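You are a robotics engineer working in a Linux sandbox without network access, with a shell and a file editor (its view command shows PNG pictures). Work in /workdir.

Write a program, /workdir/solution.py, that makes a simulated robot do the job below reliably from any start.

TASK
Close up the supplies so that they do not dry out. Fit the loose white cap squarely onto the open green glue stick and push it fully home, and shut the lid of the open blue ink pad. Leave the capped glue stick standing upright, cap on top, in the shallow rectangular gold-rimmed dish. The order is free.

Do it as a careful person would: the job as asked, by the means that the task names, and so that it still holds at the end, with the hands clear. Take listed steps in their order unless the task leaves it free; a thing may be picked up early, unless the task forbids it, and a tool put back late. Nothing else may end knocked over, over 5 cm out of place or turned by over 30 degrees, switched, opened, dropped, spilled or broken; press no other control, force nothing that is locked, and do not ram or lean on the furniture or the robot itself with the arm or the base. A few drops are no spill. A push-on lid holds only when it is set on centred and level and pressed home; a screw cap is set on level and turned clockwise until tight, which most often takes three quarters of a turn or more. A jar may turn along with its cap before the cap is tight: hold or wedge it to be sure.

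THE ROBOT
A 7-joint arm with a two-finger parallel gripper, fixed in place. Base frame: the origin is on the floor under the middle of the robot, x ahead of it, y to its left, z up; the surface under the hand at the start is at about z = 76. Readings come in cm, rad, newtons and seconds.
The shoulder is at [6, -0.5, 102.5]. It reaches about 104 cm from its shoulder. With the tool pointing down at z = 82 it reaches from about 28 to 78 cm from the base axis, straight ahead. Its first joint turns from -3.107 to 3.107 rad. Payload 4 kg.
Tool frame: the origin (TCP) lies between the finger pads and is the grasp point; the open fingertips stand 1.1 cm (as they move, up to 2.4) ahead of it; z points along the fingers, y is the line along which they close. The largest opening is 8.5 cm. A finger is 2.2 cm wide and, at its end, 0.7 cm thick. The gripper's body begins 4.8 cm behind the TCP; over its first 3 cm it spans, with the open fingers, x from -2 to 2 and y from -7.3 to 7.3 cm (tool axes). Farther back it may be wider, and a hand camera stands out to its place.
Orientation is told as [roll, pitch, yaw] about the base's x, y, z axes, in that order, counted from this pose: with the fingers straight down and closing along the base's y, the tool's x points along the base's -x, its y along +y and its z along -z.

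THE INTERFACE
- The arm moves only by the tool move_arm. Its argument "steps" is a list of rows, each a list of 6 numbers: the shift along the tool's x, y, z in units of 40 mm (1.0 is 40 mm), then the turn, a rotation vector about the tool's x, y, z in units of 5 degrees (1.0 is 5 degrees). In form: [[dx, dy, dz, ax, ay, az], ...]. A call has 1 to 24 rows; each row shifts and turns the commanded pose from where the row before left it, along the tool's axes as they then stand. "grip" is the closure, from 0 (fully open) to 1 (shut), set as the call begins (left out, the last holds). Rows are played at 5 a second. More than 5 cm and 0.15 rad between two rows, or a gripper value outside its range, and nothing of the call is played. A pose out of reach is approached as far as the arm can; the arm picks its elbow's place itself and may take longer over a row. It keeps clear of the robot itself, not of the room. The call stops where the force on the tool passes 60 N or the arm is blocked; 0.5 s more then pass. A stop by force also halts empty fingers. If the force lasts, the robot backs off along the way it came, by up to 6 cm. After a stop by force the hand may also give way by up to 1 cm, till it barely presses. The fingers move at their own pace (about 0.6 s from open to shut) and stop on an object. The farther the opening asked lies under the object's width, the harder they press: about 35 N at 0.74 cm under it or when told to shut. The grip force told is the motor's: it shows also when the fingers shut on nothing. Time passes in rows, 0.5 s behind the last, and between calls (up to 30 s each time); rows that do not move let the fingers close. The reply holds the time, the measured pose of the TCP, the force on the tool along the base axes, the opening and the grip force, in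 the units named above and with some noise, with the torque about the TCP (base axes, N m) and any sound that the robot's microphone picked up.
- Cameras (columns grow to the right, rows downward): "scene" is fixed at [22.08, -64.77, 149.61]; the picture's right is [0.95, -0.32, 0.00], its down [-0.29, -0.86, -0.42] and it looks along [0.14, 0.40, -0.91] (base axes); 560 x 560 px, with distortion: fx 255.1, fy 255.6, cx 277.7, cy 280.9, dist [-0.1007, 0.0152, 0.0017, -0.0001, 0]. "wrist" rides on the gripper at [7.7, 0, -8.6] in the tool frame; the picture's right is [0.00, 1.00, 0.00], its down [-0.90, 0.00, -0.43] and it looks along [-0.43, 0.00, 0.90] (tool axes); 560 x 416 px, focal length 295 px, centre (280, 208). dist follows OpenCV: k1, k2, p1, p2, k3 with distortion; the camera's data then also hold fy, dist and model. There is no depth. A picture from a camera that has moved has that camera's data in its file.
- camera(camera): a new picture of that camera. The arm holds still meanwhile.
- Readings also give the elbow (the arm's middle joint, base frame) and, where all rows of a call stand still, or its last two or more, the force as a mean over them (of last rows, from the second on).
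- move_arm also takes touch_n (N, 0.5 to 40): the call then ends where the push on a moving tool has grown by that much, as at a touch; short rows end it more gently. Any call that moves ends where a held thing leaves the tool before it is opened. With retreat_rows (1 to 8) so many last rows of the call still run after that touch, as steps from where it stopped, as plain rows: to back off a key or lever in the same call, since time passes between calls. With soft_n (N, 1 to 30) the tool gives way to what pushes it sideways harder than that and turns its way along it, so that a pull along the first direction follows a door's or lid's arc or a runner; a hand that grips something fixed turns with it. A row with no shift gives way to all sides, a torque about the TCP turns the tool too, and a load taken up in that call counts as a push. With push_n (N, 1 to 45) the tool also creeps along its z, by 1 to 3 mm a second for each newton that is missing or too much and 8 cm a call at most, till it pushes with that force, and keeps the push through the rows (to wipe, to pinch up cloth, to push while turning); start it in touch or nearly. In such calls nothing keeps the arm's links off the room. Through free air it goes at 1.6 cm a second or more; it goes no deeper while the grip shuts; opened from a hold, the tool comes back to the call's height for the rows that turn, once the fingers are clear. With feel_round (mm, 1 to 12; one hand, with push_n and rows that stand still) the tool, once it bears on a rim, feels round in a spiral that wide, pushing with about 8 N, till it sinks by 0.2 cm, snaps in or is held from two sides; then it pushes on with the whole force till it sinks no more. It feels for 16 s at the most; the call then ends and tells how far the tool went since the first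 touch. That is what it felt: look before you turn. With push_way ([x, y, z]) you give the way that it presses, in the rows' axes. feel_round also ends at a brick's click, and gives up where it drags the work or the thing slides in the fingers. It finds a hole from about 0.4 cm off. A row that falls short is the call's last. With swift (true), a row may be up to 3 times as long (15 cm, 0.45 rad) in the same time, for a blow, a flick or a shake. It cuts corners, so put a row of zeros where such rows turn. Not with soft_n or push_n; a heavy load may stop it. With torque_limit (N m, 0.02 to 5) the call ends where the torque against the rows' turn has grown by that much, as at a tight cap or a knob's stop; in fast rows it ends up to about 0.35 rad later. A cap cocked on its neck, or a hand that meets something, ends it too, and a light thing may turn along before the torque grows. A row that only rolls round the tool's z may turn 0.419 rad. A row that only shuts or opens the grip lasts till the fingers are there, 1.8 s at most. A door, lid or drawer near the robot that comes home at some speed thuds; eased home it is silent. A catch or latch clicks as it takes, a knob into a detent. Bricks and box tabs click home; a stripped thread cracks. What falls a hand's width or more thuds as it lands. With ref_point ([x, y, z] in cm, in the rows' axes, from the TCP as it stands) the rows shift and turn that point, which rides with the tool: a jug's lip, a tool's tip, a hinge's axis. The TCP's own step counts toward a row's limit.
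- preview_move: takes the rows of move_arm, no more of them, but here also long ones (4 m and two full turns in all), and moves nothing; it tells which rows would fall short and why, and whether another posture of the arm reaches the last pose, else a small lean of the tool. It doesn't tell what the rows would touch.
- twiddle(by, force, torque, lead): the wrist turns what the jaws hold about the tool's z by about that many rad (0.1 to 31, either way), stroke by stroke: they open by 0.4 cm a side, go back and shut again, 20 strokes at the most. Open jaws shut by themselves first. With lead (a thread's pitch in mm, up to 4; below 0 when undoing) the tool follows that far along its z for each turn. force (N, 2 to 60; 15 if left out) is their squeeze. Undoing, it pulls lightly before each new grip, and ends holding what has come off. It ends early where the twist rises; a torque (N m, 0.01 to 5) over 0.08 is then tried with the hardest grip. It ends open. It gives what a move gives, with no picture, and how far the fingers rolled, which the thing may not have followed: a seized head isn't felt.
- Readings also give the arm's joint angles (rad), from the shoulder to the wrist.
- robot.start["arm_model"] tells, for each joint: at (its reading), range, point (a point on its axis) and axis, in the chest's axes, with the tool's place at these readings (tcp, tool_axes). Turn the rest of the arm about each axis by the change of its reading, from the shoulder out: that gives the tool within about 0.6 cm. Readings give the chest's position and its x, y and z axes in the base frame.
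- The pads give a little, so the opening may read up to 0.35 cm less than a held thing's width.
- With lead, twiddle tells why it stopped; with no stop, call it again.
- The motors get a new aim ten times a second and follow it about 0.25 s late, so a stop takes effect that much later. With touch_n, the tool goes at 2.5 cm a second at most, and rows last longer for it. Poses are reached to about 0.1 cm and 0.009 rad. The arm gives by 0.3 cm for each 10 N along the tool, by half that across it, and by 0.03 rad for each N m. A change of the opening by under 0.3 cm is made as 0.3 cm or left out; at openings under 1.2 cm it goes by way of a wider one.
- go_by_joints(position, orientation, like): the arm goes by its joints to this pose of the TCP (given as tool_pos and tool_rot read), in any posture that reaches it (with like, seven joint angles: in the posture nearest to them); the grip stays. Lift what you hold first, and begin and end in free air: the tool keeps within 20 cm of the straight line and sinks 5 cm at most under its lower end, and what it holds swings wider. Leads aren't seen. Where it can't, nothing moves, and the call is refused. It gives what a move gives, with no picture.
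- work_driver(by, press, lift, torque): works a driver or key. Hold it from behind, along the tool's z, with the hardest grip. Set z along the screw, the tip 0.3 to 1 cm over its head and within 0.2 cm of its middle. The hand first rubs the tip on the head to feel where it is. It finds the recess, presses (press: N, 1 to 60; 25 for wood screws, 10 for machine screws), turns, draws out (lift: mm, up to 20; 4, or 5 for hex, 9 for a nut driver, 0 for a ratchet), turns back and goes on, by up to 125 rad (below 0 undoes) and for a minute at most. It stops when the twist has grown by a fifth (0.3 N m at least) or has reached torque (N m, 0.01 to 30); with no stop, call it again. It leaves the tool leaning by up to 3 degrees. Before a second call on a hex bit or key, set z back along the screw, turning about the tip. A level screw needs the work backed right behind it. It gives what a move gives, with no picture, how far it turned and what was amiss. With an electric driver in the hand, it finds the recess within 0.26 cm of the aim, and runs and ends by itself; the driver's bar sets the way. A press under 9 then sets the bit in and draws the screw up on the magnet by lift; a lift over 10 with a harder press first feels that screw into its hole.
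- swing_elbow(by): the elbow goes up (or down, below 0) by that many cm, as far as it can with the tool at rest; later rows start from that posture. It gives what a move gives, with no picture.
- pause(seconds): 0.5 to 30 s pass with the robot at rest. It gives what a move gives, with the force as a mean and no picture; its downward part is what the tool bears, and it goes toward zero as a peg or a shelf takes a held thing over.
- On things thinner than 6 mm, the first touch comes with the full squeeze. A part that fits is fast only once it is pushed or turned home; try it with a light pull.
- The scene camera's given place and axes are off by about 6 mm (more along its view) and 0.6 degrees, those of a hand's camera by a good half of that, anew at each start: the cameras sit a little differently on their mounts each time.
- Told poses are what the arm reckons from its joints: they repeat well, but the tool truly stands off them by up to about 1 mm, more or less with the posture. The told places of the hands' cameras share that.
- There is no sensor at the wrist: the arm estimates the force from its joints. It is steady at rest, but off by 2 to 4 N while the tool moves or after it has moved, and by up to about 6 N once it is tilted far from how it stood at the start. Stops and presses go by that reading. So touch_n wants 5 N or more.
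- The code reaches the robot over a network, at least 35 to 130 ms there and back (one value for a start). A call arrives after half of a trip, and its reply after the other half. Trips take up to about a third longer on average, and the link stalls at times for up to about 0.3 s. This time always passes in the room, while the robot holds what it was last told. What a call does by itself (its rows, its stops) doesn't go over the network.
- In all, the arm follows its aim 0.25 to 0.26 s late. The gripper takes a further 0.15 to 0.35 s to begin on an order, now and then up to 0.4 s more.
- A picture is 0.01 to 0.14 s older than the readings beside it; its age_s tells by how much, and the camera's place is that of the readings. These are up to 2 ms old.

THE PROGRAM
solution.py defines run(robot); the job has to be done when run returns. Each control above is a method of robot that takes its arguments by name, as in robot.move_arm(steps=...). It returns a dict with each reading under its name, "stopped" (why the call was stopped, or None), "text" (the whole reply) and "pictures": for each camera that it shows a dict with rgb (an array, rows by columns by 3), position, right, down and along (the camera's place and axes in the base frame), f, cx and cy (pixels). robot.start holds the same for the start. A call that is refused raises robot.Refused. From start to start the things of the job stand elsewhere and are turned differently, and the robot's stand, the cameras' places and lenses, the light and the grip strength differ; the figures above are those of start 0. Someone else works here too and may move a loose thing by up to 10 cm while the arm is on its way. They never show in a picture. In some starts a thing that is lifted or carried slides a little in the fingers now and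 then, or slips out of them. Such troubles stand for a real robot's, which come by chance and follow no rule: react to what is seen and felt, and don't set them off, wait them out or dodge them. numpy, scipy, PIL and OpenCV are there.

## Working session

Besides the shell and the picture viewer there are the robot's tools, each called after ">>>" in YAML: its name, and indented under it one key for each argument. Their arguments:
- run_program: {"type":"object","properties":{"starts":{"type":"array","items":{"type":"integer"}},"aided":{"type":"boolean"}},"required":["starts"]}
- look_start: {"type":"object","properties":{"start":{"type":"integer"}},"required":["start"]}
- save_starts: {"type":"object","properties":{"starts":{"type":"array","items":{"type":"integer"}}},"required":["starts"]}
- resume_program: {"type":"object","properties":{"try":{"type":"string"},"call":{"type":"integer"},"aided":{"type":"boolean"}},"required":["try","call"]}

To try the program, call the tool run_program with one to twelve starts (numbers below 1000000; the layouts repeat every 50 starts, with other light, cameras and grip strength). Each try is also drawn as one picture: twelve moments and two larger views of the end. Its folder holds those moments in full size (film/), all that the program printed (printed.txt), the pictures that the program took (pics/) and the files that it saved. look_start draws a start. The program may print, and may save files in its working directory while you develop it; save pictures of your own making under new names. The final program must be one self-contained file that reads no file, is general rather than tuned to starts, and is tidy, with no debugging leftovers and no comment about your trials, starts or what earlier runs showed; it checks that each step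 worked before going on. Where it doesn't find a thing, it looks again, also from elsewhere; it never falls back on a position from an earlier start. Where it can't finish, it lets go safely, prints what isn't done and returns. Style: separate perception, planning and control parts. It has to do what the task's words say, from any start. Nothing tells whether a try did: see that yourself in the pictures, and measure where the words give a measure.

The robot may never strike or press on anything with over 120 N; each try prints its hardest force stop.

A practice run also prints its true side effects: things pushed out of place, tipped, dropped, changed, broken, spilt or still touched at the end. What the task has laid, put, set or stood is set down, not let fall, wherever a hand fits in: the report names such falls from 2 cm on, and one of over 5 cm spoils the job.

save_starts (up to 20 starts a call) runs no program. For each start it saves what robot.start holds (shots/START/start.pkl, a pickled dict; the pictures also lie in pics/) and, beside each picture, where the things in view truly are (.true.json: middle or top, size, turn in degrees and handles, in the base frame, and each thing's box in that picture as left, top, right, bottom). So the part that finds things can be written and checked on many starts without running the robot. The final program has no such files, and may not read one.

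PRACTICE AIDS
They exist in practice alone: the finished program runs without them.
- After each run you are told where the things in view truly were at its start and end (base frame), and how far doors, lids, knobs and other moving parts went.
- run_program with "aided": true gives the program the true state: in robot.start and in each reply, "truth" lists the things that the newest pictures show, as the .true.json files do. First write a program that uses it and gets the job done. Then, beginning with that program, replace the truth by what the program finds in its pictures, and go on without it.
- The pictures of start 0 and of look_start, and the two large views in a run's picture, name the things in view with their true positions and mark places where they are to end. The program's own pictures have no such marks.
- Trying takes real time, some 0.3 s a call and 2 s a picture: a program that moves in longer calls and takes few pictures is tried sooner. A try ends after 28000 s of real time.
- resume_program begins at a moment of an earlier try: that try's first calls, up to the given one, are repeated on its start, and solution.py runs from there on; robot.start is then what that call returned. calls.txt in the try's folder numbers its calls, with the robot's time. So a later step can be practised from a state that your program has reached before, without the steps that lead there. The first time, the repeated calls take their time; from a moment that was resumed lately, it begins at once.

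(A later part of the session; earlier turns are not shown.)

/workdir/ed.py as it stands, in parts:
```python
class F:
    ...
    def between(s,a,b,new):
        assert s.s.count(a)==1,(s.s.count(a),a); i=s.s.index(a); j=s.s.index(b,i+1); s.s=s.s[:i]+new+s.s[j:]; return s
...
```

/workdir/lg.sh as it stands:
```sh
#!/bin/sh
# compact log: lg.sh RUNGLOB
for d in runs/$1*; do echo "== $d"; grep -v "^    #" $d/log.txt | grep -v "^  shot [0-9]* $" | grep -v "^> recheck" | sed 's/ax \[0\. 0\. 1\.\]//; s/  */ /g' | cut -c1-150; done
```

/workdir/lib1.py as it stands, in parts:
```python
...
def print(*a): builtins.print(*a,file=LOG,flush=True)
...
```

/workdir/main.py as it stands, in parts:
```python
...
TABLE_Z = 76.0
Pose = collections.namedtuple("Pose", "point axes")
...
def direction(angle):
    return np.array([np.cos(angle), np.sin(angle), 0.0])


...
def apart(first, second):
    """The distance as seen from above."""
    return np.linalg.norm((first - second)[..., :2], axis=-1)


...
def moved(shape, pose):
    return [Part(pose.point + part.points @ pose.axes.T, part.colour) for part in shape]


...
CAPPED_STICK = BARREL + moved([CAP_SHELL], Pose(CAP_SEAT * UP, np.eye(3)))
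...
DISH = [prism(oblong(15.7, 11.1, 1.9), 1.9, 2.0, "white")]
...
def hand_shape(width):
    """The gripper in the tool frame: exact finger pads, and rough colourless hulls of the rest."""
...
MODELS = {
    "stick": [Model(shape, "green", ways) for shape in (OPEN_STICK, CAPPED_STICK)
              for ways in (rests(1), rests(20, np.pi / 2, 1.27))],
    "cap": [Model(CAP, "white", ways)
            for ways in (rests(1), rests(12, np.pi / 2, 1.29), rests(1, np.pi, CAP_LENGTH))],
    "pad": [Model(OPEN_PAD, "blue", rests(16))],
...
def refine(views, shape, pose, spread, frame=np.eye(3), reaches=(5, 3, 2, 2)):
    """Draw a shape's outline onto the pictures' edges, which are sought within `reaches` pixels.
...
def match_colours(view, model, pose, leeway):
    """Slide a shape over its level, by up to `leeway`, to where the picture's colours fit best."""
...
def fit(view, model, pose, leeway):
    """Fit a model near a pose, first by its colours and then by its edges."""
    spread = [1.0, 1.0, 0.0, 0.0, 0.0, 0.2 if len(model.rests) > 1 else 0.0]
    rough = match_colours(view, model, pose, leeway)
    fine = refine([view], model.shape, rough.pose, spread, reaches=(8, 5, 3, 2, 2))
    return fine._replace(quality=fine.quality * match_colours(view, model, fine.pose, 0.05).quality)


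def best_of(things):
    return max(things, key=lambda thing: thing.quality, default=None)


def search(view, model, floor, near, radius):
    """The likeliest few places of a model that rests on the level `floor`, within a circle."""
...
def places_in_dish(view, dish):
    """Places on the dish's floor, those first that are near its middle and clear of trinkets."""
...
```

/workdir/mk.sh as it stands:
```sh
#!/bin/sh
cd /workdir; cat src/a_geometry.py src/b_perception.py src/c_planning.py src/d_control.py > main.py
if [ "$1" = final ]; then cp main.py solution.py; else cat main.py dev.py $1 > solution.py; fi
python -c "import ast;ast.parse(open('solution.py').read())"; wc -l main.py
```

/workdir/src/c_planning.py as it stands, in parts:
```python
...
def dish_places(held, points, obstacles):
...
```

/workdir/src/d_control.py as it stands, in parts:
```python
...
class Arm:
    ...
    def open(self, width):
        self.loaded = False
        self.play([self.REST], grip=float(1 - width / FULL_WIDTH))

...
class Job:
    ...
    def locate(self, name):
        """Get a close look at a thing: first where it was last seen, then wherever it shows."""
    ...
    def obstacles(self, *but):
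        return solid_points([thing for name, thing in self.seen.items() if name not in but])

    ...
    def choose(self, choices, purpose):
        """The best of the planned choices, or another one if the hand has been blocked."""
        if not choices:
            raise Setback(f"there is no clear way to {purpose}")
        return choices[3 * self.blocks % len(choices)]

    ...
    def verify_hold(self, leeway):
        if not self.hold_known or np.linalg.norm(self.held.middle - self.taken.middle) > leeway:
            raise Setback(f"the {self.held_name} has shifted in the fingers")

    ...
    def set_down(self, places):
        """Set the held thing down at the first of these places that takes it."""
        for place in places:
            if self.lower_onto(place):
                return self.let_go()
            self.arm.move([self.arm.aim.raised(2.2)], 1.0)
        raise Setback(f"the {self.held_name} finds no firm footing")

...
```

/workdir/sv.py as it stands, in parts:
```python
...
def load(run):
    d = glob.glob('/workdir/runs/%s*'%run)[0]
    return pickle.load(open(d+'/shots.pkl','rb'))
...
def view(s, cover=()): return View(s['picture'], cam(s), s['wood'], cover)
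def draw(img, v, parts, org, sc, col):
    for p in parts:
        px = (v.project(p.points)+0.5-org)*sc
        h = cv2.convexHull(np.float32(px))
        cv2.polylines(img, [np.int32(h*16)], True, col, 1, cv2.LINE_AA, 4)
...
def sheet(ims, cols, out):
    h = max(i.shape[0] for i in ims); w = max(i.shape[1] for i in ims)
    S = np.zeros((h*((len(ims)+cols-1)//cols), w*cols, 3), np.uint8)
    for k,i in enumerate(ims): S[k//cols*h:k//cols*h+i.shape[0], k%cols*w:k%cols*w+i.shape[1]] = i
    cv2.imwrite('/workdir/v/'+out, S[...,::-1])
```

```bash
cd /workdir; ls runs | tail -8; grep -n "recheck dish" -B14 -A4 runs/021_start14*/log.txt | head -60 | cut -c1-200
```

```text
020_start26
020_start37
020_start41
021_start14
021_start17
021_start21
021_start35
021_start42
221-  shot 32 
222-  note stick capped q0.66 mid [63.99 16.07 80.68] ax [0. 0. 1.] TRUE [64.0, 16.1, 80.1] tilt 0
223-    #146 move n=6 {'touch_n': 8.0} [63.54, 16.07, 81.66] F [-1.5, 1.8, 2.5] w 5.15 0.0 q [0.5, 0.9, -0.0, 2.2, -0.5, -1.0, 0.0] t 282.2   
224-    #147 move n=1 {'grip': 0.8} [63.57, 16.1, 81.67] F [-1.4, 1.7, 2.0] w 2.48 18.3 q [0.5, 0.9, -0.0, 2.2, -0.5, -1.0, 0.0] t 283.9   
225-    #148 move n=2  [63.57, 16.1, 81.67] F [-1.4, 1.6, 2.0] w 2.48 18.3 q [0.5, 0.9, -0.0, 2.2, -0.5, -1.0, 0.0] t 284.9   
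226-> locate dish
227-    #150 move n=24  [66.7, -27.54, 88.79] F [-0.5, 2.5, 2.3] w 2.48 18.9 q [-0.4, 0.7, 0.1, 2.0, 0.1, -0.7, -0.1] t 290.5   
228-    #151 move n=1  [66.71, -27.53, 88.8] F [-0.5, 2.6, 2.3] w 2.48 19.0 q [-0.4, 0.7, 0.1, 2.0, 0.1, -0.7, -0.1] t 291.3   
229-    #152 move n=3  [66.53, -27.53, 88.91] F [-0.4, 1.6, 2.9] w 2.48 19.2 q [-0.4, 0.7, 0.1, 2.0, 0.1, -0.7, -0.1] t 292.5   
230-  shot 33 held capped q0.64 mid [ 66.94 -27.71  87.93] ax [-0. -0.  1.] TRUE [66.9, -27.7, 87.4] tilt 0
231-> examine
232-  note dish dish q0.59 mid [ 85.59 -35.96  77.95] ax [0. 0. 1.] TRUE [85.7, -35.9, 77.1] tilt 0
233-SHIFT dish [ 3.1 -1.   0. ]
234-    #155 move n=14  [88.8, -37.84, 87.26] F [-1.0, 2.0, 1.9] w 2.48 18.9 q [-0.4, 1.1, 0.0, 1.0, 0.2, -0.1, -0.2] t 298.4   
235:> recheck dish
236-  shot 34 held capped q0.66 mid [ 89.21 -38.02  86.27] ax [ 0. -0.  1.] TRUE [89.2, -38.0, 85.8] tilt 0
237-< recheck None
238-> locate dish
239-    #158 move n=13  [69.76, -28.8, 88.89] F [0.6, 3.5, 1.0] w 2.48 18.4 q [-0.4, 0.8, 0.1, 1.9, 0.1, -0.6, -0.1] t 304.3   
240-  shot 35 held capped q0.62 mid [ 70.17 -28.99  87.9 ] ax [0. 0. 1.] TRUE [70.2, -29.0, 87.4] tilt 1
241-> examine
242-  note dish dish q0.57 mid [ 85.64 -35.98  77.95] ax [0. 0. 1.] TRUE [85.7, -35.9, 77.1] tilt 0
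243-    #161 move n=12  [85.41, -37.58, 87.24] F [-0.9, 1.9, 3.7] w 2.48 18.8 q [-0.4, 1.1, 0.0, 1.2, 0.1, -0.2, -0.2] t 310.8   
244:> recheck dish
245-  shot 36 held capped q0.66 mid [ 85.81 -37.77  86.25] ax [ 0.01 -0.    1.  ] TRUE [85.8, -37.8, 85.7] tilt 1
246-< recheck None
247-> locate dish
248-    #164 move n=13  [66.68, -27.69, 88.92] F [-0.9, 4.2, 1.7] w 2.48 19.0 q [-0.4, 0.7, 0.1, 2.0, 0.1, -0.7, -0.1] t 316.9   
249-  shot 37 held capped q0.63 mid [ 67.08 -27.87  87.93] ax [0.01 0.   1.  ] TRUE [67.1, -27.9, 87.4] tilt 1
250-> examine
251-  note dish dish q0.60 mid [ 85.56 -35.94  77.95] ax [0. 0. 1.] TRUE [85.7, -35.9, 77.1] tilt 0
252-    #167 move n=13  [85.0, -37.42, 87.2] F [-2.7, 2.4, 2.3] w 2.48 19.2 q [-0.4, 1.1, 0.0, 1.2, 0.1, -0.2, -0.2] t 324.1   
253:> recheck dish
254-  shot 38 held capped q0.65 mid [ 85.4  -37.61  86.21] ax [0.01 0.   1.  ] TRUE [85.4, -37.6, 85.7] tilt 1
255-< recheck None
256-< carry_to_dish raised Setback('the dish does not stay in its place')
257-> free_hand
--
290-> recheck stick
291-  shot 43 
292-  note stick capped q0.58 mid [64.12 16.02 80.68] ax [0. 0. 1.] TRUE [64.2, 16.1, 80.1] tilt 0
293-    #194 move n=6 {'touch_n': 8.0} [63.68, 15.86, 81.79] F [-0.7, -0.1, 3.3] w 5.08 0.0 q [0.3, 0.9, -0.0, 2.2, -0.0, -1.1, 0.0] t 374.7   
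294-    #195 move n=1 {'grip': 0.8} [63.67, 15.86, 81.77] F [-0.9, -0.5, 3.0] w 2.6 22.5 q [0.3, 0.9, -0.0, 2.2, 0.0, -1.1, 0.0] t 376.5   
295-    #196 move n=2  [63.67, 15.86, 81.77] F [-0.9, -0.6, 3.0] w 2.6 23.4 q [0.3, 0.9, -0.0, 2.2, 0.0, -1.1, 0.0] t 377.5   
296-> locate dish
297-    #198 move n=24  [66.7, -27.62, 89.03] F [1.1, 1.6, 1.2] w 2.6 23.1 q [-0.3, 0.7, 0.2, 2.0, 0.1, -0.7, -0.2] t 383.0   
298-    #199 move n=1  [66.7, -27.6, 89.04] F [1.0, 1.6, 1.3] w 2.6 23.2 q [-0.3, 0.7, 0.2, 2.0, 0.1, -0.7, -0.2] t 383.8   
299-    #200 move n=3  [66.59, -27.59, 88.9] F [0.8, 2.5, 2.0] w 2.6 23.9 q [-0.3, 0.7, 0.2, 2.0, 0.1, -0.7, -0.2] t 385.0   
300-  shot 44 held capped q0.77 mid [ 67.01 -27.77  87.78] ax [ 0.   -0.01  1.  ] TRUE [67.1, -27.8, 87.3] tilt 1
301-> examine
302-  note dish dish q0.60 mid [ 85.58 -35.96  77.95] ax [0. 0. 1.] TRUE [85.7, -35.9, 77.1] tilt 0
303-    #203 move n=13  [84.94, -37.3, 87.32] F [-0.1, 2.8, 1.8] w 2.6 23.6 q [-0.4, 1.1, 0.1, 1.2, 0.2, -0.2, -0.3] t 391.5   
304:> recheck dish
305-  shot 45 held capped q0.78 mid [ 85.36 -37.49  86.2 ] ax [ 0.01 -0.01  1.  ] TRUE [85.4, -37.5, 85.7] tilt 1
306-< recheck None
307-> locate dish
308-    #206 move n=13  [66.56, -27.65, 88.93] F [0.2, 2.4, 1.7] w 2.6 23.9 q [-0.3, 0.7, 0.2, 2.0, 0.1, -0.7, -0.2] t 397.1   
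309-  shot 46 held capped q0.78 mid [ 66.98 -27.83  87.81] ax [ 0.   -0.01  1.  ] TRUE [67.1, -27.8, 87.3] tilt 1
310-> examine
311-  note dish dish q0.61 mid [ 85.57 -36.01  77.95] ax [0. 0. 1.] TRUE [85.7, -35.9, 77.1] tilt 0
```

```bash
cd /workdir; export OMP_NUM_THREADS=1; cat > x.py <<'E'
from sv import *
import re
ims=[]
for r in ('14','17','35','42','21'):
    S=load('021_start'+r); log=open(glob.glob('runs/021_start%s*'%r)[0]+'/log.txt').read()
    ids=[int(x) for x in re.findall(r'> recheck dish\n  shot (\d+)',log)][:3]
    for i in ids:
        s=S[i]; tool=Pose(*s['tool'])
        cover=moved(hand_shape(s['width']),tool)+moved(moved(CAPPED_STICK,Pose(*s['held'][1])),tool)
        v=view(s,cover); t=s['truth']['gold-rimmed dish']
        # previous lookout
        p=S[i-1]; tl=Pose(*p['tool']); vp=view(p,moved(hand_shape(p['width']),tl)+moved(moved(CAPPED_STICK,Pose(*p['held'][1])),tl))
        d=best_of(search(vp,MODELS['dish'][0],TABLE_Z,np.array(t['centre']),17))
        out=[]
        for sh in (0,1,2,4):
            pose=Pose(d.pose.point+sh*direction(1.0),d.pose.axes)
            e=refine([v],DISH,pose,[.3,.3,0,0,0,.02],reaches=(5,3,2,2))
            out.append('%.2f/%.2f'%(e.quality,apart(e.middle,d.middle)))
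        f=fit(v,MODELS['dish'][0],d.pose,1.0)
        print(r,i,'fit q%.2f'%f.quality, 'col %.2f'%match_colours(v,MODELS['dish'][0],d.pose,1).quality,out)
        if i==ids[-1]:
            im=s['picture']['rgb'].copy(); draw(im,v,d.parts,np.zeros(2),1,(255,0,0)); ims.append(im)
sheet(ims,3,'a.png')
E
timeout 300 python -u x.py
```

```text
14 34 fit q0.00 col 0.04 ['0.00/0.00', '0.00/1.00', '0.00/2.00', '0.00/4.00']
14 36 fit q0.09 col 0.11 ['1.00/0.25', '0.91/0.77', '0.67/1.99', '0.53/4.10']
14 38 fit q0.09 col 0.12 ['0.94/0.19', '0.76/1.05', '0.73/1.78', '0.49/4.10']
17 35 fit q0.14 col 0.18 ['0.75/0.06', '0.92/0.76', '0.60/2.03', '0.38/4.25']
17 37 fit q0.11 col 0.15 ['0.76/0.12', '0.95/0.72', '0.54/2.02', '0.49/4.00']
17 39 fit q0.10 col 0.15 ['0.75/0.17', '0.90/0.76', '0.62/2.06', '0.50/4.02']
35 34 fit q0.48 col 0.56 ['0.89/0.11', '0.64/1.24', '0.53/1.49', '0.45/4.27']
35 36 fit q0.10 col 0.15 ['0.84/0.05', '0.95/0.53', '0.71/1.81', '0.57/4.00']
35 38 fit q0.09 col 0.14 ['0.82/0.03', '0.73/0.80', '0.64/1.99', '0.51/4.04']
42 34 fit q0.00 col 0.04 ['0.00/0.00', '0.00/1.00', '0.00/2.00', '0.00/4.00']
42 36 fit q0.18 col 0.21 ['0.78/0.30', '0.82/0.59', '0.64/1.94', '0.61/3.83']
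42 38 fit q0.11 col 0.13 ['0.86/0.17', '0.73/0.98', '0.64/1.94', '0.52/4.06']
21 56 fit q0.08 col 0.12 ['0.00/0.00', '0.00/1.00', '0.00/2.00', '0.00/4.00']
21 58 fit q0.05 col 0.13 ['0.95/0.23', '0.88/0.60', '0.72/1.89', '0.60/4.10']
21 60 fit q0.06 col 0.13 ['0.82/0.13', '0.80/0.79', '0.76/1.92', '0.49/4.09']
```

View /workdir/v/a.png

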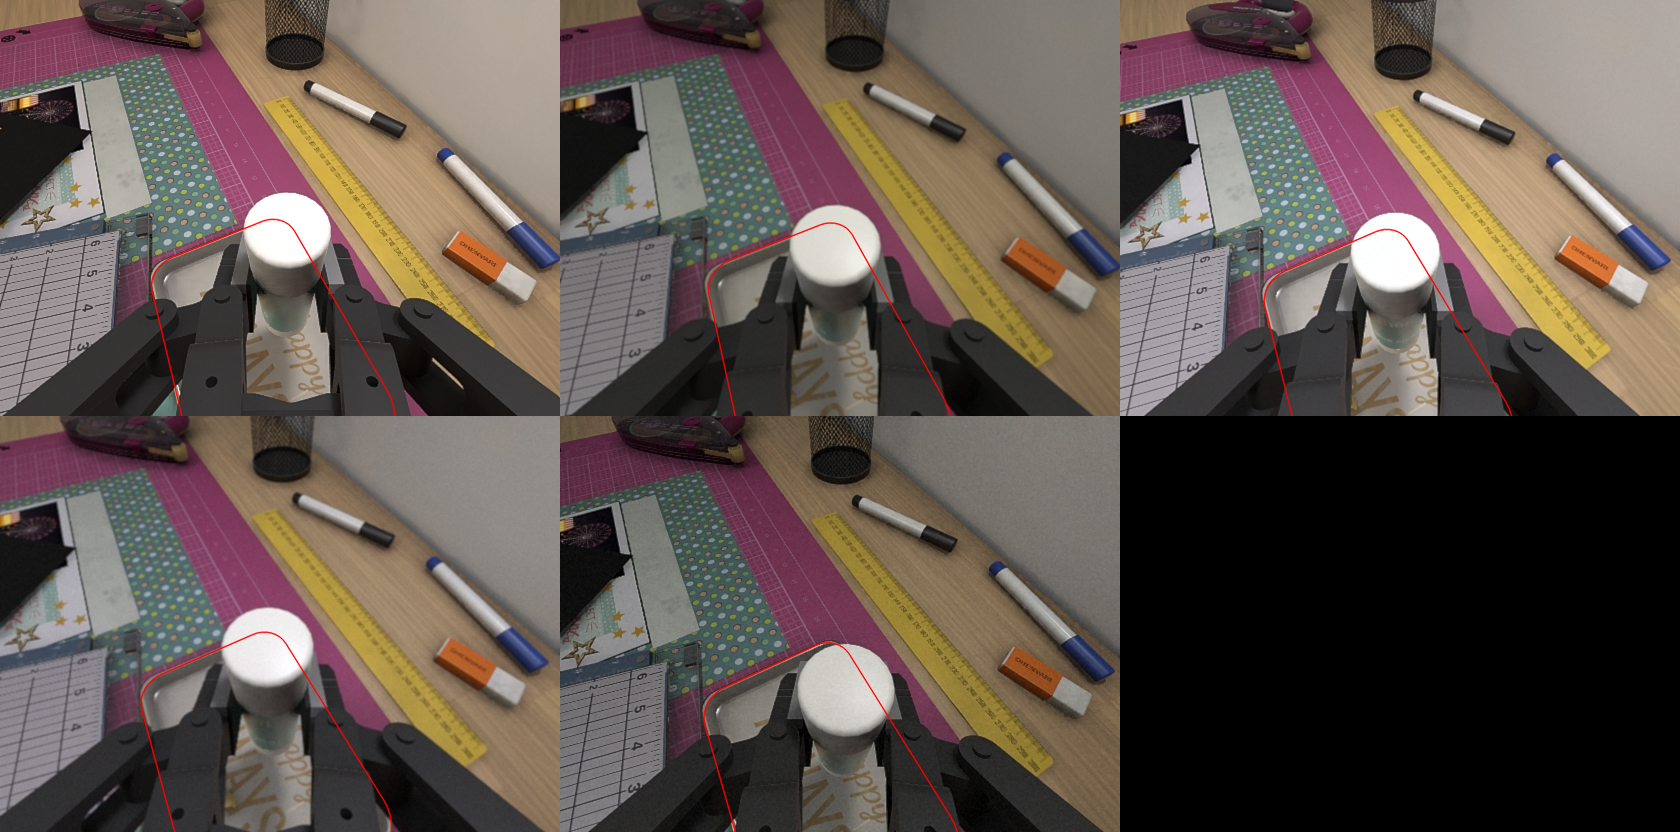

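```bash
cd /workdir; cat ed.py; cat > e.py <<'E'
from ed import *
with F(D) as f:
    f.between("""        for _ in range(3):
            dish, view = self.locate("dish")""", """    def next_stick_step""", '''        dish, view = self.locate("dish")
        self.verify_hold(2.2)
        places = dish_places(self.held, places_in_dish(view, dish), self.obstacles("stick", "dish"))
        place = self.choose(places, "stand the stick in the dish")
        others = [other for other in places if apart(other.point, place.point) > 1.0]
        self.set_down([place, place, *others[:1]])

''')
E
python e.py; grep -n "def carry_to_dish" -A20 src/d_control.py; ./lg.sh 021_start21 | grep -n -i "raised\|SHIFT\|free_hand\|stand_up" | head -50
```

```text
class F:
    def __init__(s,p): s.p='/workdir/src/'+p; s.s=open(s.p).read()
    def rep(s,a,b):
        assert s.s.count(a)==1,(s.s.count(a),a); s.s=s.s.replace(a,b); return s
    def between(s,a,b,new):
        assert s.s.count(a)==1,(s.s.count(a),a); i=s.s.index(a); j=s.s.index(b,i+1); s.s=s.s[:i]+new+s.s[j:]; return s
    def __enter__(s): return s
    def __exit__(s,t,*a):
        if t is None: open(s.p,'w').write(s.s)
G,P,C,D='a_geometry.py','b_perception.py','c_planning.py','d_control.py'
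537:    def carry_to_dish(self):
538-        if "dish" not in self.seen:
539-            self.locate("dish")
540-        grasps = body_grasps(self.seen["stick"], self.seen["dish"], self.table, self.obstacles("stick"))
541-        if not grasps:
542-            self.take_by_cap()
543-            return self.set_down_handily(0.0)
544-        self.pick("stick", self.choose(grasps, "take the stick"))
545-        dish, view = self.locate("dish")
546-        self.verify_hold(2.2)
547-        places = dish_places(self.held, places_in_dish(view, dish), self.obstacles("stick", "dish"))
548-        place = self.choose(places, "stand the stick in the dish")
549-        others = [other for other in places if apart(other.point, place.point) > 1.0]
550-        self.set_down([place, place, *others[:1]])
551-
552-    def next_stick_step(self):
553-        """Look at the stick and take the one step that its state calls for."""
554-        stick, _ = self.locate("stick")
555-        capped = stick.shape is CAPPED_STICK
556-        self.cap_home = self.cap_home and capped
557-        if not stick.upright:
11:SHIFT pad [-3.4 -0.4 0. ]
13:< shut_lid raised Setback('the pad is no longer where it was')
14:> free_hand
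28:SHIFT cap [-6. -4.5 0. ]
32:< pick raised Setback('the cap is no longer where it was')
33:< fit_cap raised Setback('the cap is no longer where it was')
34:> free_hand
45:SHIFT stick [-7.7 -4.6 0. ]
53:< hover_over_stick raised Setback('what was held has slipped out')
54:< fit_cap raised Setback('what was held has slipped out')
55:> free_hand
62:> stand_up cap
88:< fit_cap raised Setback('what was held has slipped out')
89:> free_hand
109:SHIFT stick [1.2 2.1 0. ]
113:< pick raised Setback('the stick is no longer where it was')
114:< carry_to_dish raised Setback('the stick is no longer where it was')
115:> free_hand
127:SHIFT dish [ 4.3 -5.4 0. ]
128:< carry_to_dish raised Setback('there is no clear way to stand the stick in the dish')
129:> free_hand
160:< carry_to_dish raised Setback('the dish does not stay in its place')
161:> free_hand
193:< carry_to_dish raised Setback('the dish does not stay in its place')
194:> free_hand
225:< carry_to_dish raised Setback('the dish does not stay in its place')
226:> free_hand
258:< carry_to_dish raised Setback('the dish does not stay in its place')
259:> free_hand
274:< locate raised Setback('what was held has slipped out')
275:< carry_to_dish raised Setback('what was held has slipped out')
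276:> free_hand
280:> stand_up stick
285:< lower_onto raised Setback('what was held has slipped out')
286:< stand_up raised Setback('what was held has slipped out')
287:> free_hand
291:> stand_up stick
302:> stand_up stick
339:< carry_to_dish raised Setback('the dish does not stay in its place')
340:> free_hand
371:< carry_to_dish raised Setback('the dish does not stay in its place')
372:> free_hand
414:< carry_to_dish raised Setback('the dish does not stay in its place')
415:> free_hand
446:< carry_to_dish raised Setback('the dish does not stay in its place')
447:> free_hand
478:< carry_to_dish raised Setback('the dish does not stay in its place')
479:> free_hand
499:> stand_up stick
510:> stand_up stick
```

```bash
cd /workdir; ./mk.sh sc_move.py
```

```text
1526 main.py
```

>>> run_program:
  starts: [16,18,19,22]
  aided: true

```text
start 16: the program ran to its end; ended at 2418 s after 1253 calls; force stops 0; side effects: none; picture: runs/022_start16/film.png
truly, at the start (base frame, cm): glue stick middle [50.1, -11.4, 80.1], turned -121.0 degrees; blue ink pad lid middle [64.6, -41.5, 80.5], turned to 110.1 degrees (shut 0.0, open 150.0); gold-rimmed dish middle [35.2, -85.9, 77.1], turned 135.0 degrees; crepe glue eraser middle [12.7, -33.9, 76.5], turned 147.0 degrees; memories stamp middle [19.1, -44.5, 77.5], turned 130.0 degrees; red ink pad lid middle [6.5, -48.7, 77.6], turned to -0.0 degrees (shut 0.0, open 150.0); red ink pad middle [6.4, -48.8, 76.7], turned 135.0 degrees; white chipboard tag middle [26.9, -35.4, 76.1], turned 126.0 degrees; hello stamp middle [26.2, -51.6, 77.5], turned 139.0 degrees; spray cleaner trigger middle [-18.2, -58.6, 98.5], turned to -0.0 degrees (shut 0.0, open 20.0); brown chipboard tag middle [33.9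, -42.4, 76.1], turned 142.0 degrees; spray cleaner middle [-14.8, -60.1, 89.5], turned -25.0 degrees; daylight lamp switch rocker middle [-17.6, -68.6, 106.3], turned to 7.0 degrees (shut -7.0, open 7.0)
truly, at the end (base frame, cm): glue stick middle [34.8, -75.7, 80.5], turned -175.0 degrees; blue ink pad lid middle [68.7, -37.4, 77.6], turned to -0.0 degrees (shut 0.0, open 150.0); gold-rimmed dish middle [35.2, -85.9, 77.1], turned 135.0 degrees
truly, parts that move: blue ink pad lid turns from 0 (shut) to 150 (open) degrees: 110.1 at the start, -0 to 110.1 on the way, -0 at the end; red ink pad lid turns from 0 (shut) to 150 (open) degrees: -0 at the start, -0 to -0 on the way, -0 at the end; spray cleaner trigger turns from 0 (shut) to 20 (open) degrees: -0 at the start, -0 to -0 on the way, -0 at the end; daylight lamp switch rocker turns from -7 (shut) to 7 (open) degrees: 7 at the start, 7 to 7 on the way, 7 at the end; trimmer rail turns from 0 (shut) to 100 (open) degrees: -0 at the start, -0 to -0 on the way, -0 at the end; swing-out ruler turns from 0 (shut) to 90 (open) degrees: 0 at the start, 0 to 0 on the way, 0 at the end; width stop slides from 0 (shut) to 90 (open) mm: 0 at the start, 0 to 0 on the way, 0 at the end
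Setback: the pad is no longer where it was.
Setback: the cap is no longer where it was.
Setback: what was held has slipped out.
Setback: the stick is no longer where it was.
Setback: the stick is no longer where it was.
Setback: the stick is nowhere to be seen.
Setback: the stick is nowhere to be seen.
Setback: the stick is nowhere to be seen.
Setback: the stick is no longer where it was.
Setback: the stick is nowhere to be seen.
Setback: the stick is no longer where it was.
Setback: the stick is nowhere to be seen.
Setback: the stick is nowhere to be seen.
Setback: the stick is nowhere to be seen.
Setback: the stick is nowhere to be seen.
Setback: the stick is nowhere to be seen.
Setback: the stick is nowhere to be seen.
Setback: the stick is nowhere to be seen.
Setback: the stick is nowhere to be seen.
Setback: the stick is nowhere to be seen.
Setback: the stick is no longer where it was.
Setback: the stick is nowhere to be seen.
Setback: the stick is nowhere to be seen.
Setback: the stick is nowhere to be seen.
Setback: the stick is no longer where it was.
Setback: the stick is nowhere to be seen.
Setback: the stick is nowhere to be seen.
Setback: the stick is nowhere to be seen.
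Setback: the stick is nowhere to be seen.
Not done: the glue stick does not stand in the dish.
t=2418 calls=1253 pics=366 cpu=763

start 18: the program ran to its end; ended at 341 s after 164 calls; force stops 0; side effects: none; picture: runs/022_start18/film.png
truly, at the start (base frame, cm): glue stick middle [45.7, 14.5, 80.1], turned -26.0 degrees; blue ink pad lid middle [75.0, 16.3, 80.5], turned to 110.1 degrees (shut 0.0, open 150.0); gold-rimmed dish middle [85.7, -35.9, 77.1], turned 180.0 degrees; red ink pad lid middle [39.0, -29.9, 77.6], turned to -0.0 degrees (shut 0.0, open 150.0); red ink pad middle [39.0, -30.0, 76.7], turned 180.0 degrees; memories stamp middle [45.0, -18.0, 77.5], turned 175.0 degrees; hello stamp middle [55.0, -18.0, 77.5], turned -176.0 degrees; spray cleaner middle [32.0, -53.0, 89.5], turned 20.0 degrees; daylight lamp switch rocker middle [36.0, -61.0, 106.3], turned to 7.0 degrees (shut -7.0, open 7.0); crepe glue eraser middle [33.0, -15.0, 76.5], turned -168.0 degrees; felt wiping block middle [45.0, -54.0, 77.4], turned -172.0 degrees; ball-tipped scoring stylus middle [67.1, -36.0, 76.4], turned 68.0 degrees; small white bowl middle [57.0, -52.0, 78.1], turned 180.0 degrees; pencil middle [66.0, -18.0, 76.4], turned -92.0 degrees; white chipboard tag middle [44.0, -6.0, 76.1], turned 171.0 degrees; brown chipboard tag middle [54.0, -6.0, 76.1], turned -173.0 degrees
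truly, at the end (base frame, cm): glue stick middle [84.8, -39.4, 80.8], turned -72.0 degrees; blue ink pad lid middle [75.1, 22.1, 77.6], turned to -0.0 degrees (shut 0.0, open 150.0); gold-rimmed dish middle [85.7, -35.9, 77.1], turned 180.0 degrees; ball-tipped scoring stylus middle [67.1, -36.0, 76.4], turned 68.0 degrees; glue stick cap middle [84.8, -39.4, 84.6], turned 118.0 degrees; gold diamond charm middle [83.8, -33.2, 76.8], turned -155.0 degrees; camper card middle [81.7, -24.7, 76.6], its own corners [[85.8, -19.8, 76.5], [78.2, -19.3, 76.7], [77.6, -29.5, 76.5], [85.1, -30.0, 76.4]], 100% lying open; card with little trees middle [82.2, -25.4, 76.5], its own corners [[86.1, -20.3, 76.4], [78.5, -20.3, 76.6], [78.4, -30.4, 76.3], [86.0, -30.5, 76.3]], 100% lying open; pencil middle [66.0, -18.0, 76.4], turned -92.0 degrees; peach striped card middle [83.1, -25.2, 76.3], its own corners [[86.8, -20.0, 76.3], [79.3, -20.1, 76.6], [79.4, -30.3, 76.3], [86.9, -30.2, 76.3]], 100% lying open; width stop middle [86.4, -27.3, 78.0], slid to 0.0 (shut 0.0, open 9.0); gold aeroplane middle [87.8, -34.1, 76.8], turned -158.0 degrees; bead cup middle [68.0, -53.0, 79.3], turned 180.0 degrees; hello stamp middle [55.0, -18.0, 77.5], turned -176.0 degrees; black offcut middle [81.9, -15.6, 76.6], its own corners [[84.7, -10.7, 76.4], [76.4, -14.5, 76.3], [79.1, -20.5, 76.5], [87.4, -16.8, 76.5]], 100% lying open; small white bowl middle [57.0, -52.0, 78.1], turned 180.0 degrees
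truly, parts that move: blue ink pad lid turns from 0 (shut) to 150 (open) degrees: 110.1 at the start, -0 to 110.1 on the way, -0 at the end; red ink pad lid turns from 0 (shut) to 150 (open) degrees: -0 at the start, -0 to -0 on the way, -0 at the end; daylight lamp switch rocker turns from -7 (shut) to 7 (open) degrees: 7 at the start, 7 to 7 on the way, 7 at the end; top left embellishment cabinet drawer slides from 0 (shut) to 125 (open) mm: 0 at the start, 0 to 0 on the way, 0 at the end; middle left embellishment cabinet drawer slides from 0 (shut) to 125 (open) mm: 0 at the start, 0 to 0 on the way, 0 at the end; bottom left embellishment cabinet drawer slides from 0 (shut) to 125 (open) mm: 0 at the start, 0 to 0 on the way, 0 at the end; top middle embellishment cabinet drawer slides from 0 (shut) to 125 (open) mm: 0 at the start, 0 to 0 on the way, 0 at the end; middle middle embellishment cabinet drawer slides from 0 (shut) to 125 (open) mm: 0 at the start, 0 to 0 on the way, 0 at the end
Setback: the pad is no longer where it was.
Setback: there is no clear way to take the cap.
Setback: what was held has slipped out.
Setback: the stick is no longer where it was.
Done.
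t=341 calls=164 pics=37 cpu=106

start 19: the program ran to its end; ended at 488 s after 244 calls; force stops 0; side effects: none; picture: runs/022_start19/film.png
truly, at the start (base frame, cm): glue stick middle [32.4, 10.8, 80.1], turned -66.0 degrees; blue ink pad lid middle [75.0, 16.3, 80.5], turned to 110.1 degrees (shut 0.0, open 150.0); gold-rimmed dish middle [85.7, -35.8, 77.1], turned 180.0 degrees; white chipboard tag middle [44.0, -6.0, 76.1], turned 171.0 degrees; crepe glue eraser middle [33.0, -15.0, 76.5], turned -168.0 degrees; memories stamp middle [45.0, -18.0, 77.5], turned 175.0 degrees; brown chipboard tag middle [54.0, -6.0, 76.1], turned -173.0 degrees; hello stamp middle [55.0, -18.0, 77.5], turned -176.0 degrees; red marker cap middle [64.5, -2.0, 76.8], turned 166.0 degrees
truly, at the end (base frame, cm): glue stick middle [85.5, -37.4, 80.8], turned -159.0 degrees; blue ink pad lid middle [75.0, 22.2, 77.6], turned to -0.0 degrees (shut 0.0, open 150.0); gold-rimmed dish middle [85.7, -35.8, 77.1], turned 180.0 degrees; ball-tipped scoring stylus middle [67.1, -36.0, 76.4], turned 68.0 degrees; glue stick cap middle [85.5, -37.4, 84.6], turned 74.0 degrees; pencil middle [66.0, -18.0, 76.4], turned -92.0 degrees; camper card middle [81.7, -24.6, 76.6], its own corners [[85.8, -19.8, 76.5], [78.2, -19.3, 76.7], [77.6, -29.5, 76.5], [85.1, -30.0, 76.4]], 100% lying open; card with little trees middle [82.2, -25.4, 76.5], its own corners [[86.1, -20.3, 76.4], [78.5, -20.2, 76.6], [78.4, -30.4, 76.3], [86.0, -30.5, 76.3]], 100% lying open; peach striped card middle [83.1, -25.2, 76.3], its own corners [[86.8, -20.0, 76.3], [79.3, -20.1, 76.6], [79.4, -30.3, 76.3], [87.0, -30.2, 76.3]], 100% lying open; gold diamond charm middle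 [83.8, -33.1, 76.8], turned -155.0 degrees; width stop middle [86.4, -27.3, 78.0], slid to 0.0 (shut 0.0, open 9.0); black offcut middle [81.9, -15.6, 76.6], its own corners [[84.7, -10.7, 76.4], [76.4, -14.5, 76.3], [79.1, -20.5, 76.5], [87.5, -16.7, 76.5]], 100% lying open; hello stamp middle [55.0, -18.0, 77.5], turned -176.0 degrees; gold aeroplane middle [87.8, -34.1, 76.8], turned -158.0 degrees; gold button middle [74.8, -8.6, 76.8], turned -61.0 degrees; clear charm box middle [77.2, -6.5, 77.6], turned 168.0 degrees
truly, parts that move: blue ink pad lid turns from 0 (shut) to 150 (open) degrees: 110.1 at the start, -0 to 110.1 on the way, -0 at the end; red ink pad lid turns from 0 (shut) to 150 (open) degrees: -0 at the start, -0 to -0 on the way, -0 at the end; spray cleaner trigger turns from 0 (shut) to 20 (open) degrees: -0 at the start, -0 to -0 on the way, -0 at the end; top left embellishment cabinet drawer slides from 0 (shut) to 125 (open) mm: 0 at the start, 0 to 0 on the way, 0 at the end; middle left embellishment cabinet drawer slides from 0 (shut) to 125 (open) mm: 0 at the start, 0 to 0 on the way, 0 at the end; bottom left embellishment cabinet drawer slides from 0 (shut) to 125 (open) mm: 0 at the start, 0 to 0 on the way, 0 at the end; top middle embellishment cabinet drawer slides from 0 (shut) to 125 (open) mm: 0 at the start, 0 to 0 on the way, 0 at the end; middle middle embellishment cabinet drawer slides from 0 (shut) to 125 (open) mm: 0 at the start, 0 to 0 on the way, 0 at the end
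Setback: the pad is no longer where it was.
Setback: the cap is no longer where it was.
Setback: the cap has shifted in the fingers.
Setback: what was held has slipped out.
Setback: the stick is no longer where it was.
Setback: the stick is no longer where it was.
Done.
t=488 calls=244 pics=54 cpu=137

start 22: the program ran to its end; ended at 421 s after 217 calls; force stops 0; side effects: none; picture: runs/022_start22/film.png
truly, at the start (base frame, cm): glue stick middle [43.9, 17.1, 80.1], turned 86.0 degrees; blue ink pad lid middle [75.0, 16.3, 80.5], turned to 110.1 degrees (shut 0.0, open 150.0); gold-rimmed dish middle [85.7, -35.8, 77.1], turned 180.0 degrees; white chipboard tag middle [44.0, -6.0, 76.1], turned 171.0 degrees; brown chipboard tag middle [54.0, -6.0, 76.1], turned -173.0 degrees; memories stamp middle [45.0, -18.0, 77.5], turned 175.0 degrees; red marker cap middle [64.5, -2.0, 76.8], turned 166.0 degrees; hello stamp middle [55.0, -18.0, 77.5], turned -176.0 degrees; crepe glue eraser middle [33.0, -15.0, 76.5], turned -168.0 degrees; red marker middle [65.9, 3.1, 76.8], turned 166.0 degrees; glue stick cap middle [61.0, 18.0, 77.3], turned -180.0 degrees; pencil middle [66.0, -18.0, 76.4], turned -92.0 degrees; red ink pad lid middle [39.0, -29.9, 77.6], turned to -0.0 degrees (shut 0.0, open 150.0); gold button middle [74.8, -8.6, 76.8], turned -61.0 degrees; gold button middle [76.1, -2.8, 76.8], turned -146.0 degrees; red ink pad middle [39.0, -30.0, 76.7], turned -180.0 degrees
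truly, at the end (base frame, cm): glue stick middle [86.4, -37.4, 80.8], turned 7.0 degrees; blue ink pad lid middle [75.1, 22.2, 77.6], turned to -0.0 degrees (shut 0.0, open 150.0); gold-rimmed dish middle [85.7, -35.8, 77.1], turned 180.0 degrees; ball-tipped scoring stylus middle [67.1, -36.0, 76.4], turned 68.0 degrees; pencil middle [66.0, -18.0, 76.4], turned -92.0 degrees; glue stick cap middle [86.4, -37.4, 84.6], turned 89.0 degrees; camper card middle [81.7, -24.6, 76.6], its own corners [[85.8, -19.8, 76.5], [78.2, -19.3, 76.7], [77.6, -29.5, 76.5], [85.1, -30.0, 76.4]], 100% lying open; card with little trees middle [82.2, -25.4, 76.5], its own corners [[86.1, -20.3, 76.4], [78.5, -20.2, 76.6], [78.4, -30.4, 76.3], [86.0, -30.5, 76.3]], 100% lying open; peach striped card middle [83.1, -25.2, 76.3], its own corners [[86.8, -20.0, 76.3], [79.3, -20.1, 76.6], [79.4, -30.3, 76.3], [87.0, -30.2, 76.3]], 100% lying open; gold diamond charm middle [83.8, -33.1, 76.8], turned -155.0 degrees; width stop middle [86.4, -27.3, 78.0], slid to 0.0 (shut 0.0, open 9.0); hello stamp middle [55.0, -18.0, 77.5], turned -176.0 degrees; black offcut middle [81.9, -15.6, 76.6], its own corners [[84.7, -10.7, 76.4], [76.4, -14.5, 76.3], [79.1, -20.5, 76.5], [87.5, -16.7, 76.5]], 100% lying open; gold aeroplane middle [87.8, -34.1, 76.8], turned -158.0 degrees; gold button middle [74.8, -8.6, 76.8], turned -61.0 degrees; bead cup middle [68.0, -53.0, 79.3], turned -180.0 degrees
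truly, parts that move: blue ink pad lid turns from 0 (shut) to 150 (open) degrees: 110.1 at the start, -0 to 110.1 on the way, -0 at the end; red ink pad lid turns from 0 (shut) to 150 (open) degrees: -0 at the start, -0 to -0 on the way, -0 at the end; spray cleaner trigger turns from 0 (shut) to 20 (open) degrees: -0 at the start, -0 to -0 on the way, -0 at the end; daylight lamp switch rocker turns from -7 (shut) to 7 (open) degrees: 7 at the start, 7 to 7 on the way, 7 at the end; middle left embellishment cabinet drawer slides from 0 (shut) to 125 (open) mm: 0 at the start, 0 to 0 on the way, 0 at the end; bottom left embellishment cabinet drawer slides from 0 (shut) to 125 (open) mm: 0 at the start, 0 to 0 on the way, 0 at the end; trimmer rail turns from 0 (shut) to 100 (open) degrees: -0 at the start, -0 to -0 on the way, -0 at the end; width stop slides from 0 (shut) to 90 (open) mm: 0 at the start, 0 to 0 on the way, 0 at the end
Setback: the pad is no longer where it was.
Setback: there is no clear way to take the cap.
Setback: what was held has slipped out.
Setback: the stick is no longer where it was.
Setback: the stick is no longer where it was.
Done.
t=421 calls=217 pics=50 cpu=137
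```

```bash
cd /workdir; ./lg.sh 022_start16 | grep -n "SHIFT dish" -A60 | cut -c1-170
```

```text
100:SHIFT dish [2.1 6.6 0. ]
101-> lower_onto
102- shot 35 held capped q0.72 mid [ 34.91 -75.8 83.52] ax [ 0. -0. 1.] TRUE [34.9, -75.8, 83.0] tilt 0
103- shot 36 held capped q0.71 mid [ 34.89 -75.79 81.08] ax [0. 0.01 1. ] TRUE [35.0, -75.8, 80.6] tilt 0
104-< lower_onto True
105-> let_go
106-> locate stick
107-> examine
108- note stick capped q0.36 mid [ 34.63 -75.24 81.27] TRUE [34.8, -75.7, 80.5] tilt 4
109-> locate dish
110-> examine
111- note dish dish q0.59 mid [ 35.18 -85.77 77.95] TRUE [35.2, -85.9, 77.1] tilt 0
112-> carry_to_dish
113-> pick stick
114-< recheck None
115-< pick raised Setback('the stick is no longer where it was')
116-< carry_to_dish raised Setback('the stick is no longer where it was')
117-> free_hand
118-> locate stick
119-< locate raised Setback('the stick is nowhere to be seen')
120-> free_hand
121-> locate stick
122-< locate raised Setback('the stick is nowhere to be seen')
123-> free_hand
124-> locate stick
125-< locate raised Setback('the stick is nowhere to be seen')
126-> free_hand
127-> locate stick
128-> examine
129- note stick capped q0.38 mid [ 34.77 -75.6 80.68] TRUE [34.8, -75.7, 80.5] tilt 4
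130-> carry_to_dish
131-> pick stick
132-< recheck None
133-< pick raised Setback('the stick is no longer where it was')
134-< carry_to_dish raised Setback('the stick is no longer where it was')
135-> free_hand
136-> locate stick
137-< locate raised Setback('the stick is nowhere to be seen')
138-> free_hand
139-> locate stick
140-> examine
141- note stick capped q0.36 mid [ 34.76 -75.59 80.68] TRUE [34.8, -75.7, 80.5] tilt 4
142-> carry_to_dish
143-> pick stick
144-< recheck None
145-< pick raised Setback('the stick is no longer where it was')
146-< carry_to_dish raised Setback('the stick is no longer where it was')
147-> free_hand
148-> locate stick
149-< locate raised Setback('the stick is nowhere to be seen')
150-> free_hand
151-> locate stick
152-< locate raised Setback('the stick is nowhere to be seen')
153-> free_hand
154-> locate stick
155-< locate raised Setback('the stick is nowhere to be seen')
156-> free_hand
157-> locate stick
158-< locate raised Setback('the stick is nowhere to be seen')
159-> free_hand
160-> locate stick
```

```bash
cd /workdir; export OMP_NUM_THREADS=1; grep -n "shot 3[6-9]\|shot 4[0-5]\|^> locate\|recheck" runs/022_start16/log.txt | sed -n 1,200p | grep -A22 "shot 36" | cut -c1-80; cat > x.py <<'E'
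from sv import *
S=load('022_start16'); ims=[]
for i in (37,39,40,41):
    s=S[i]; im=s['picture']['rgb'].copy(); ims.append(im)
for i in (37,39,40,41):
    s=S[i]; v=view(s); g=(v.colours['green']*255).astype(np.uint8); ims.append(np.dstack([g,g,g]))
sheet(ims,4,'a.png')
E
timeout 300 python -u x.py
```

```text
245:  shot 36 held capped q0.71 mid [ 34.89 -75.79  81.08] ax [0.   0.01 1.  ] T
252:> locate stick
254:  shot 37 
257:> locate dish
259:  shot 38 
269:> recheck stick
270:  shot 39 
271:< recheck None
277:> locate stick
279:  shot 40 
281:  shot 41 
284:  shot 42 
286:  shot 43 
288:  shot 44 
291:  shot 45 
316:> locate stick
349:> locate stick
383:> locate stick
413:> recheck stick
415:< recheck None
421:> locate stick
454:> locate stick
484:> recheck stick
--
1111:  shot 360 
1114:  shot 361 
1116:  shot 362 
1119:  shot 363 
1121:  shot 364 
1123:  shot 365 
```

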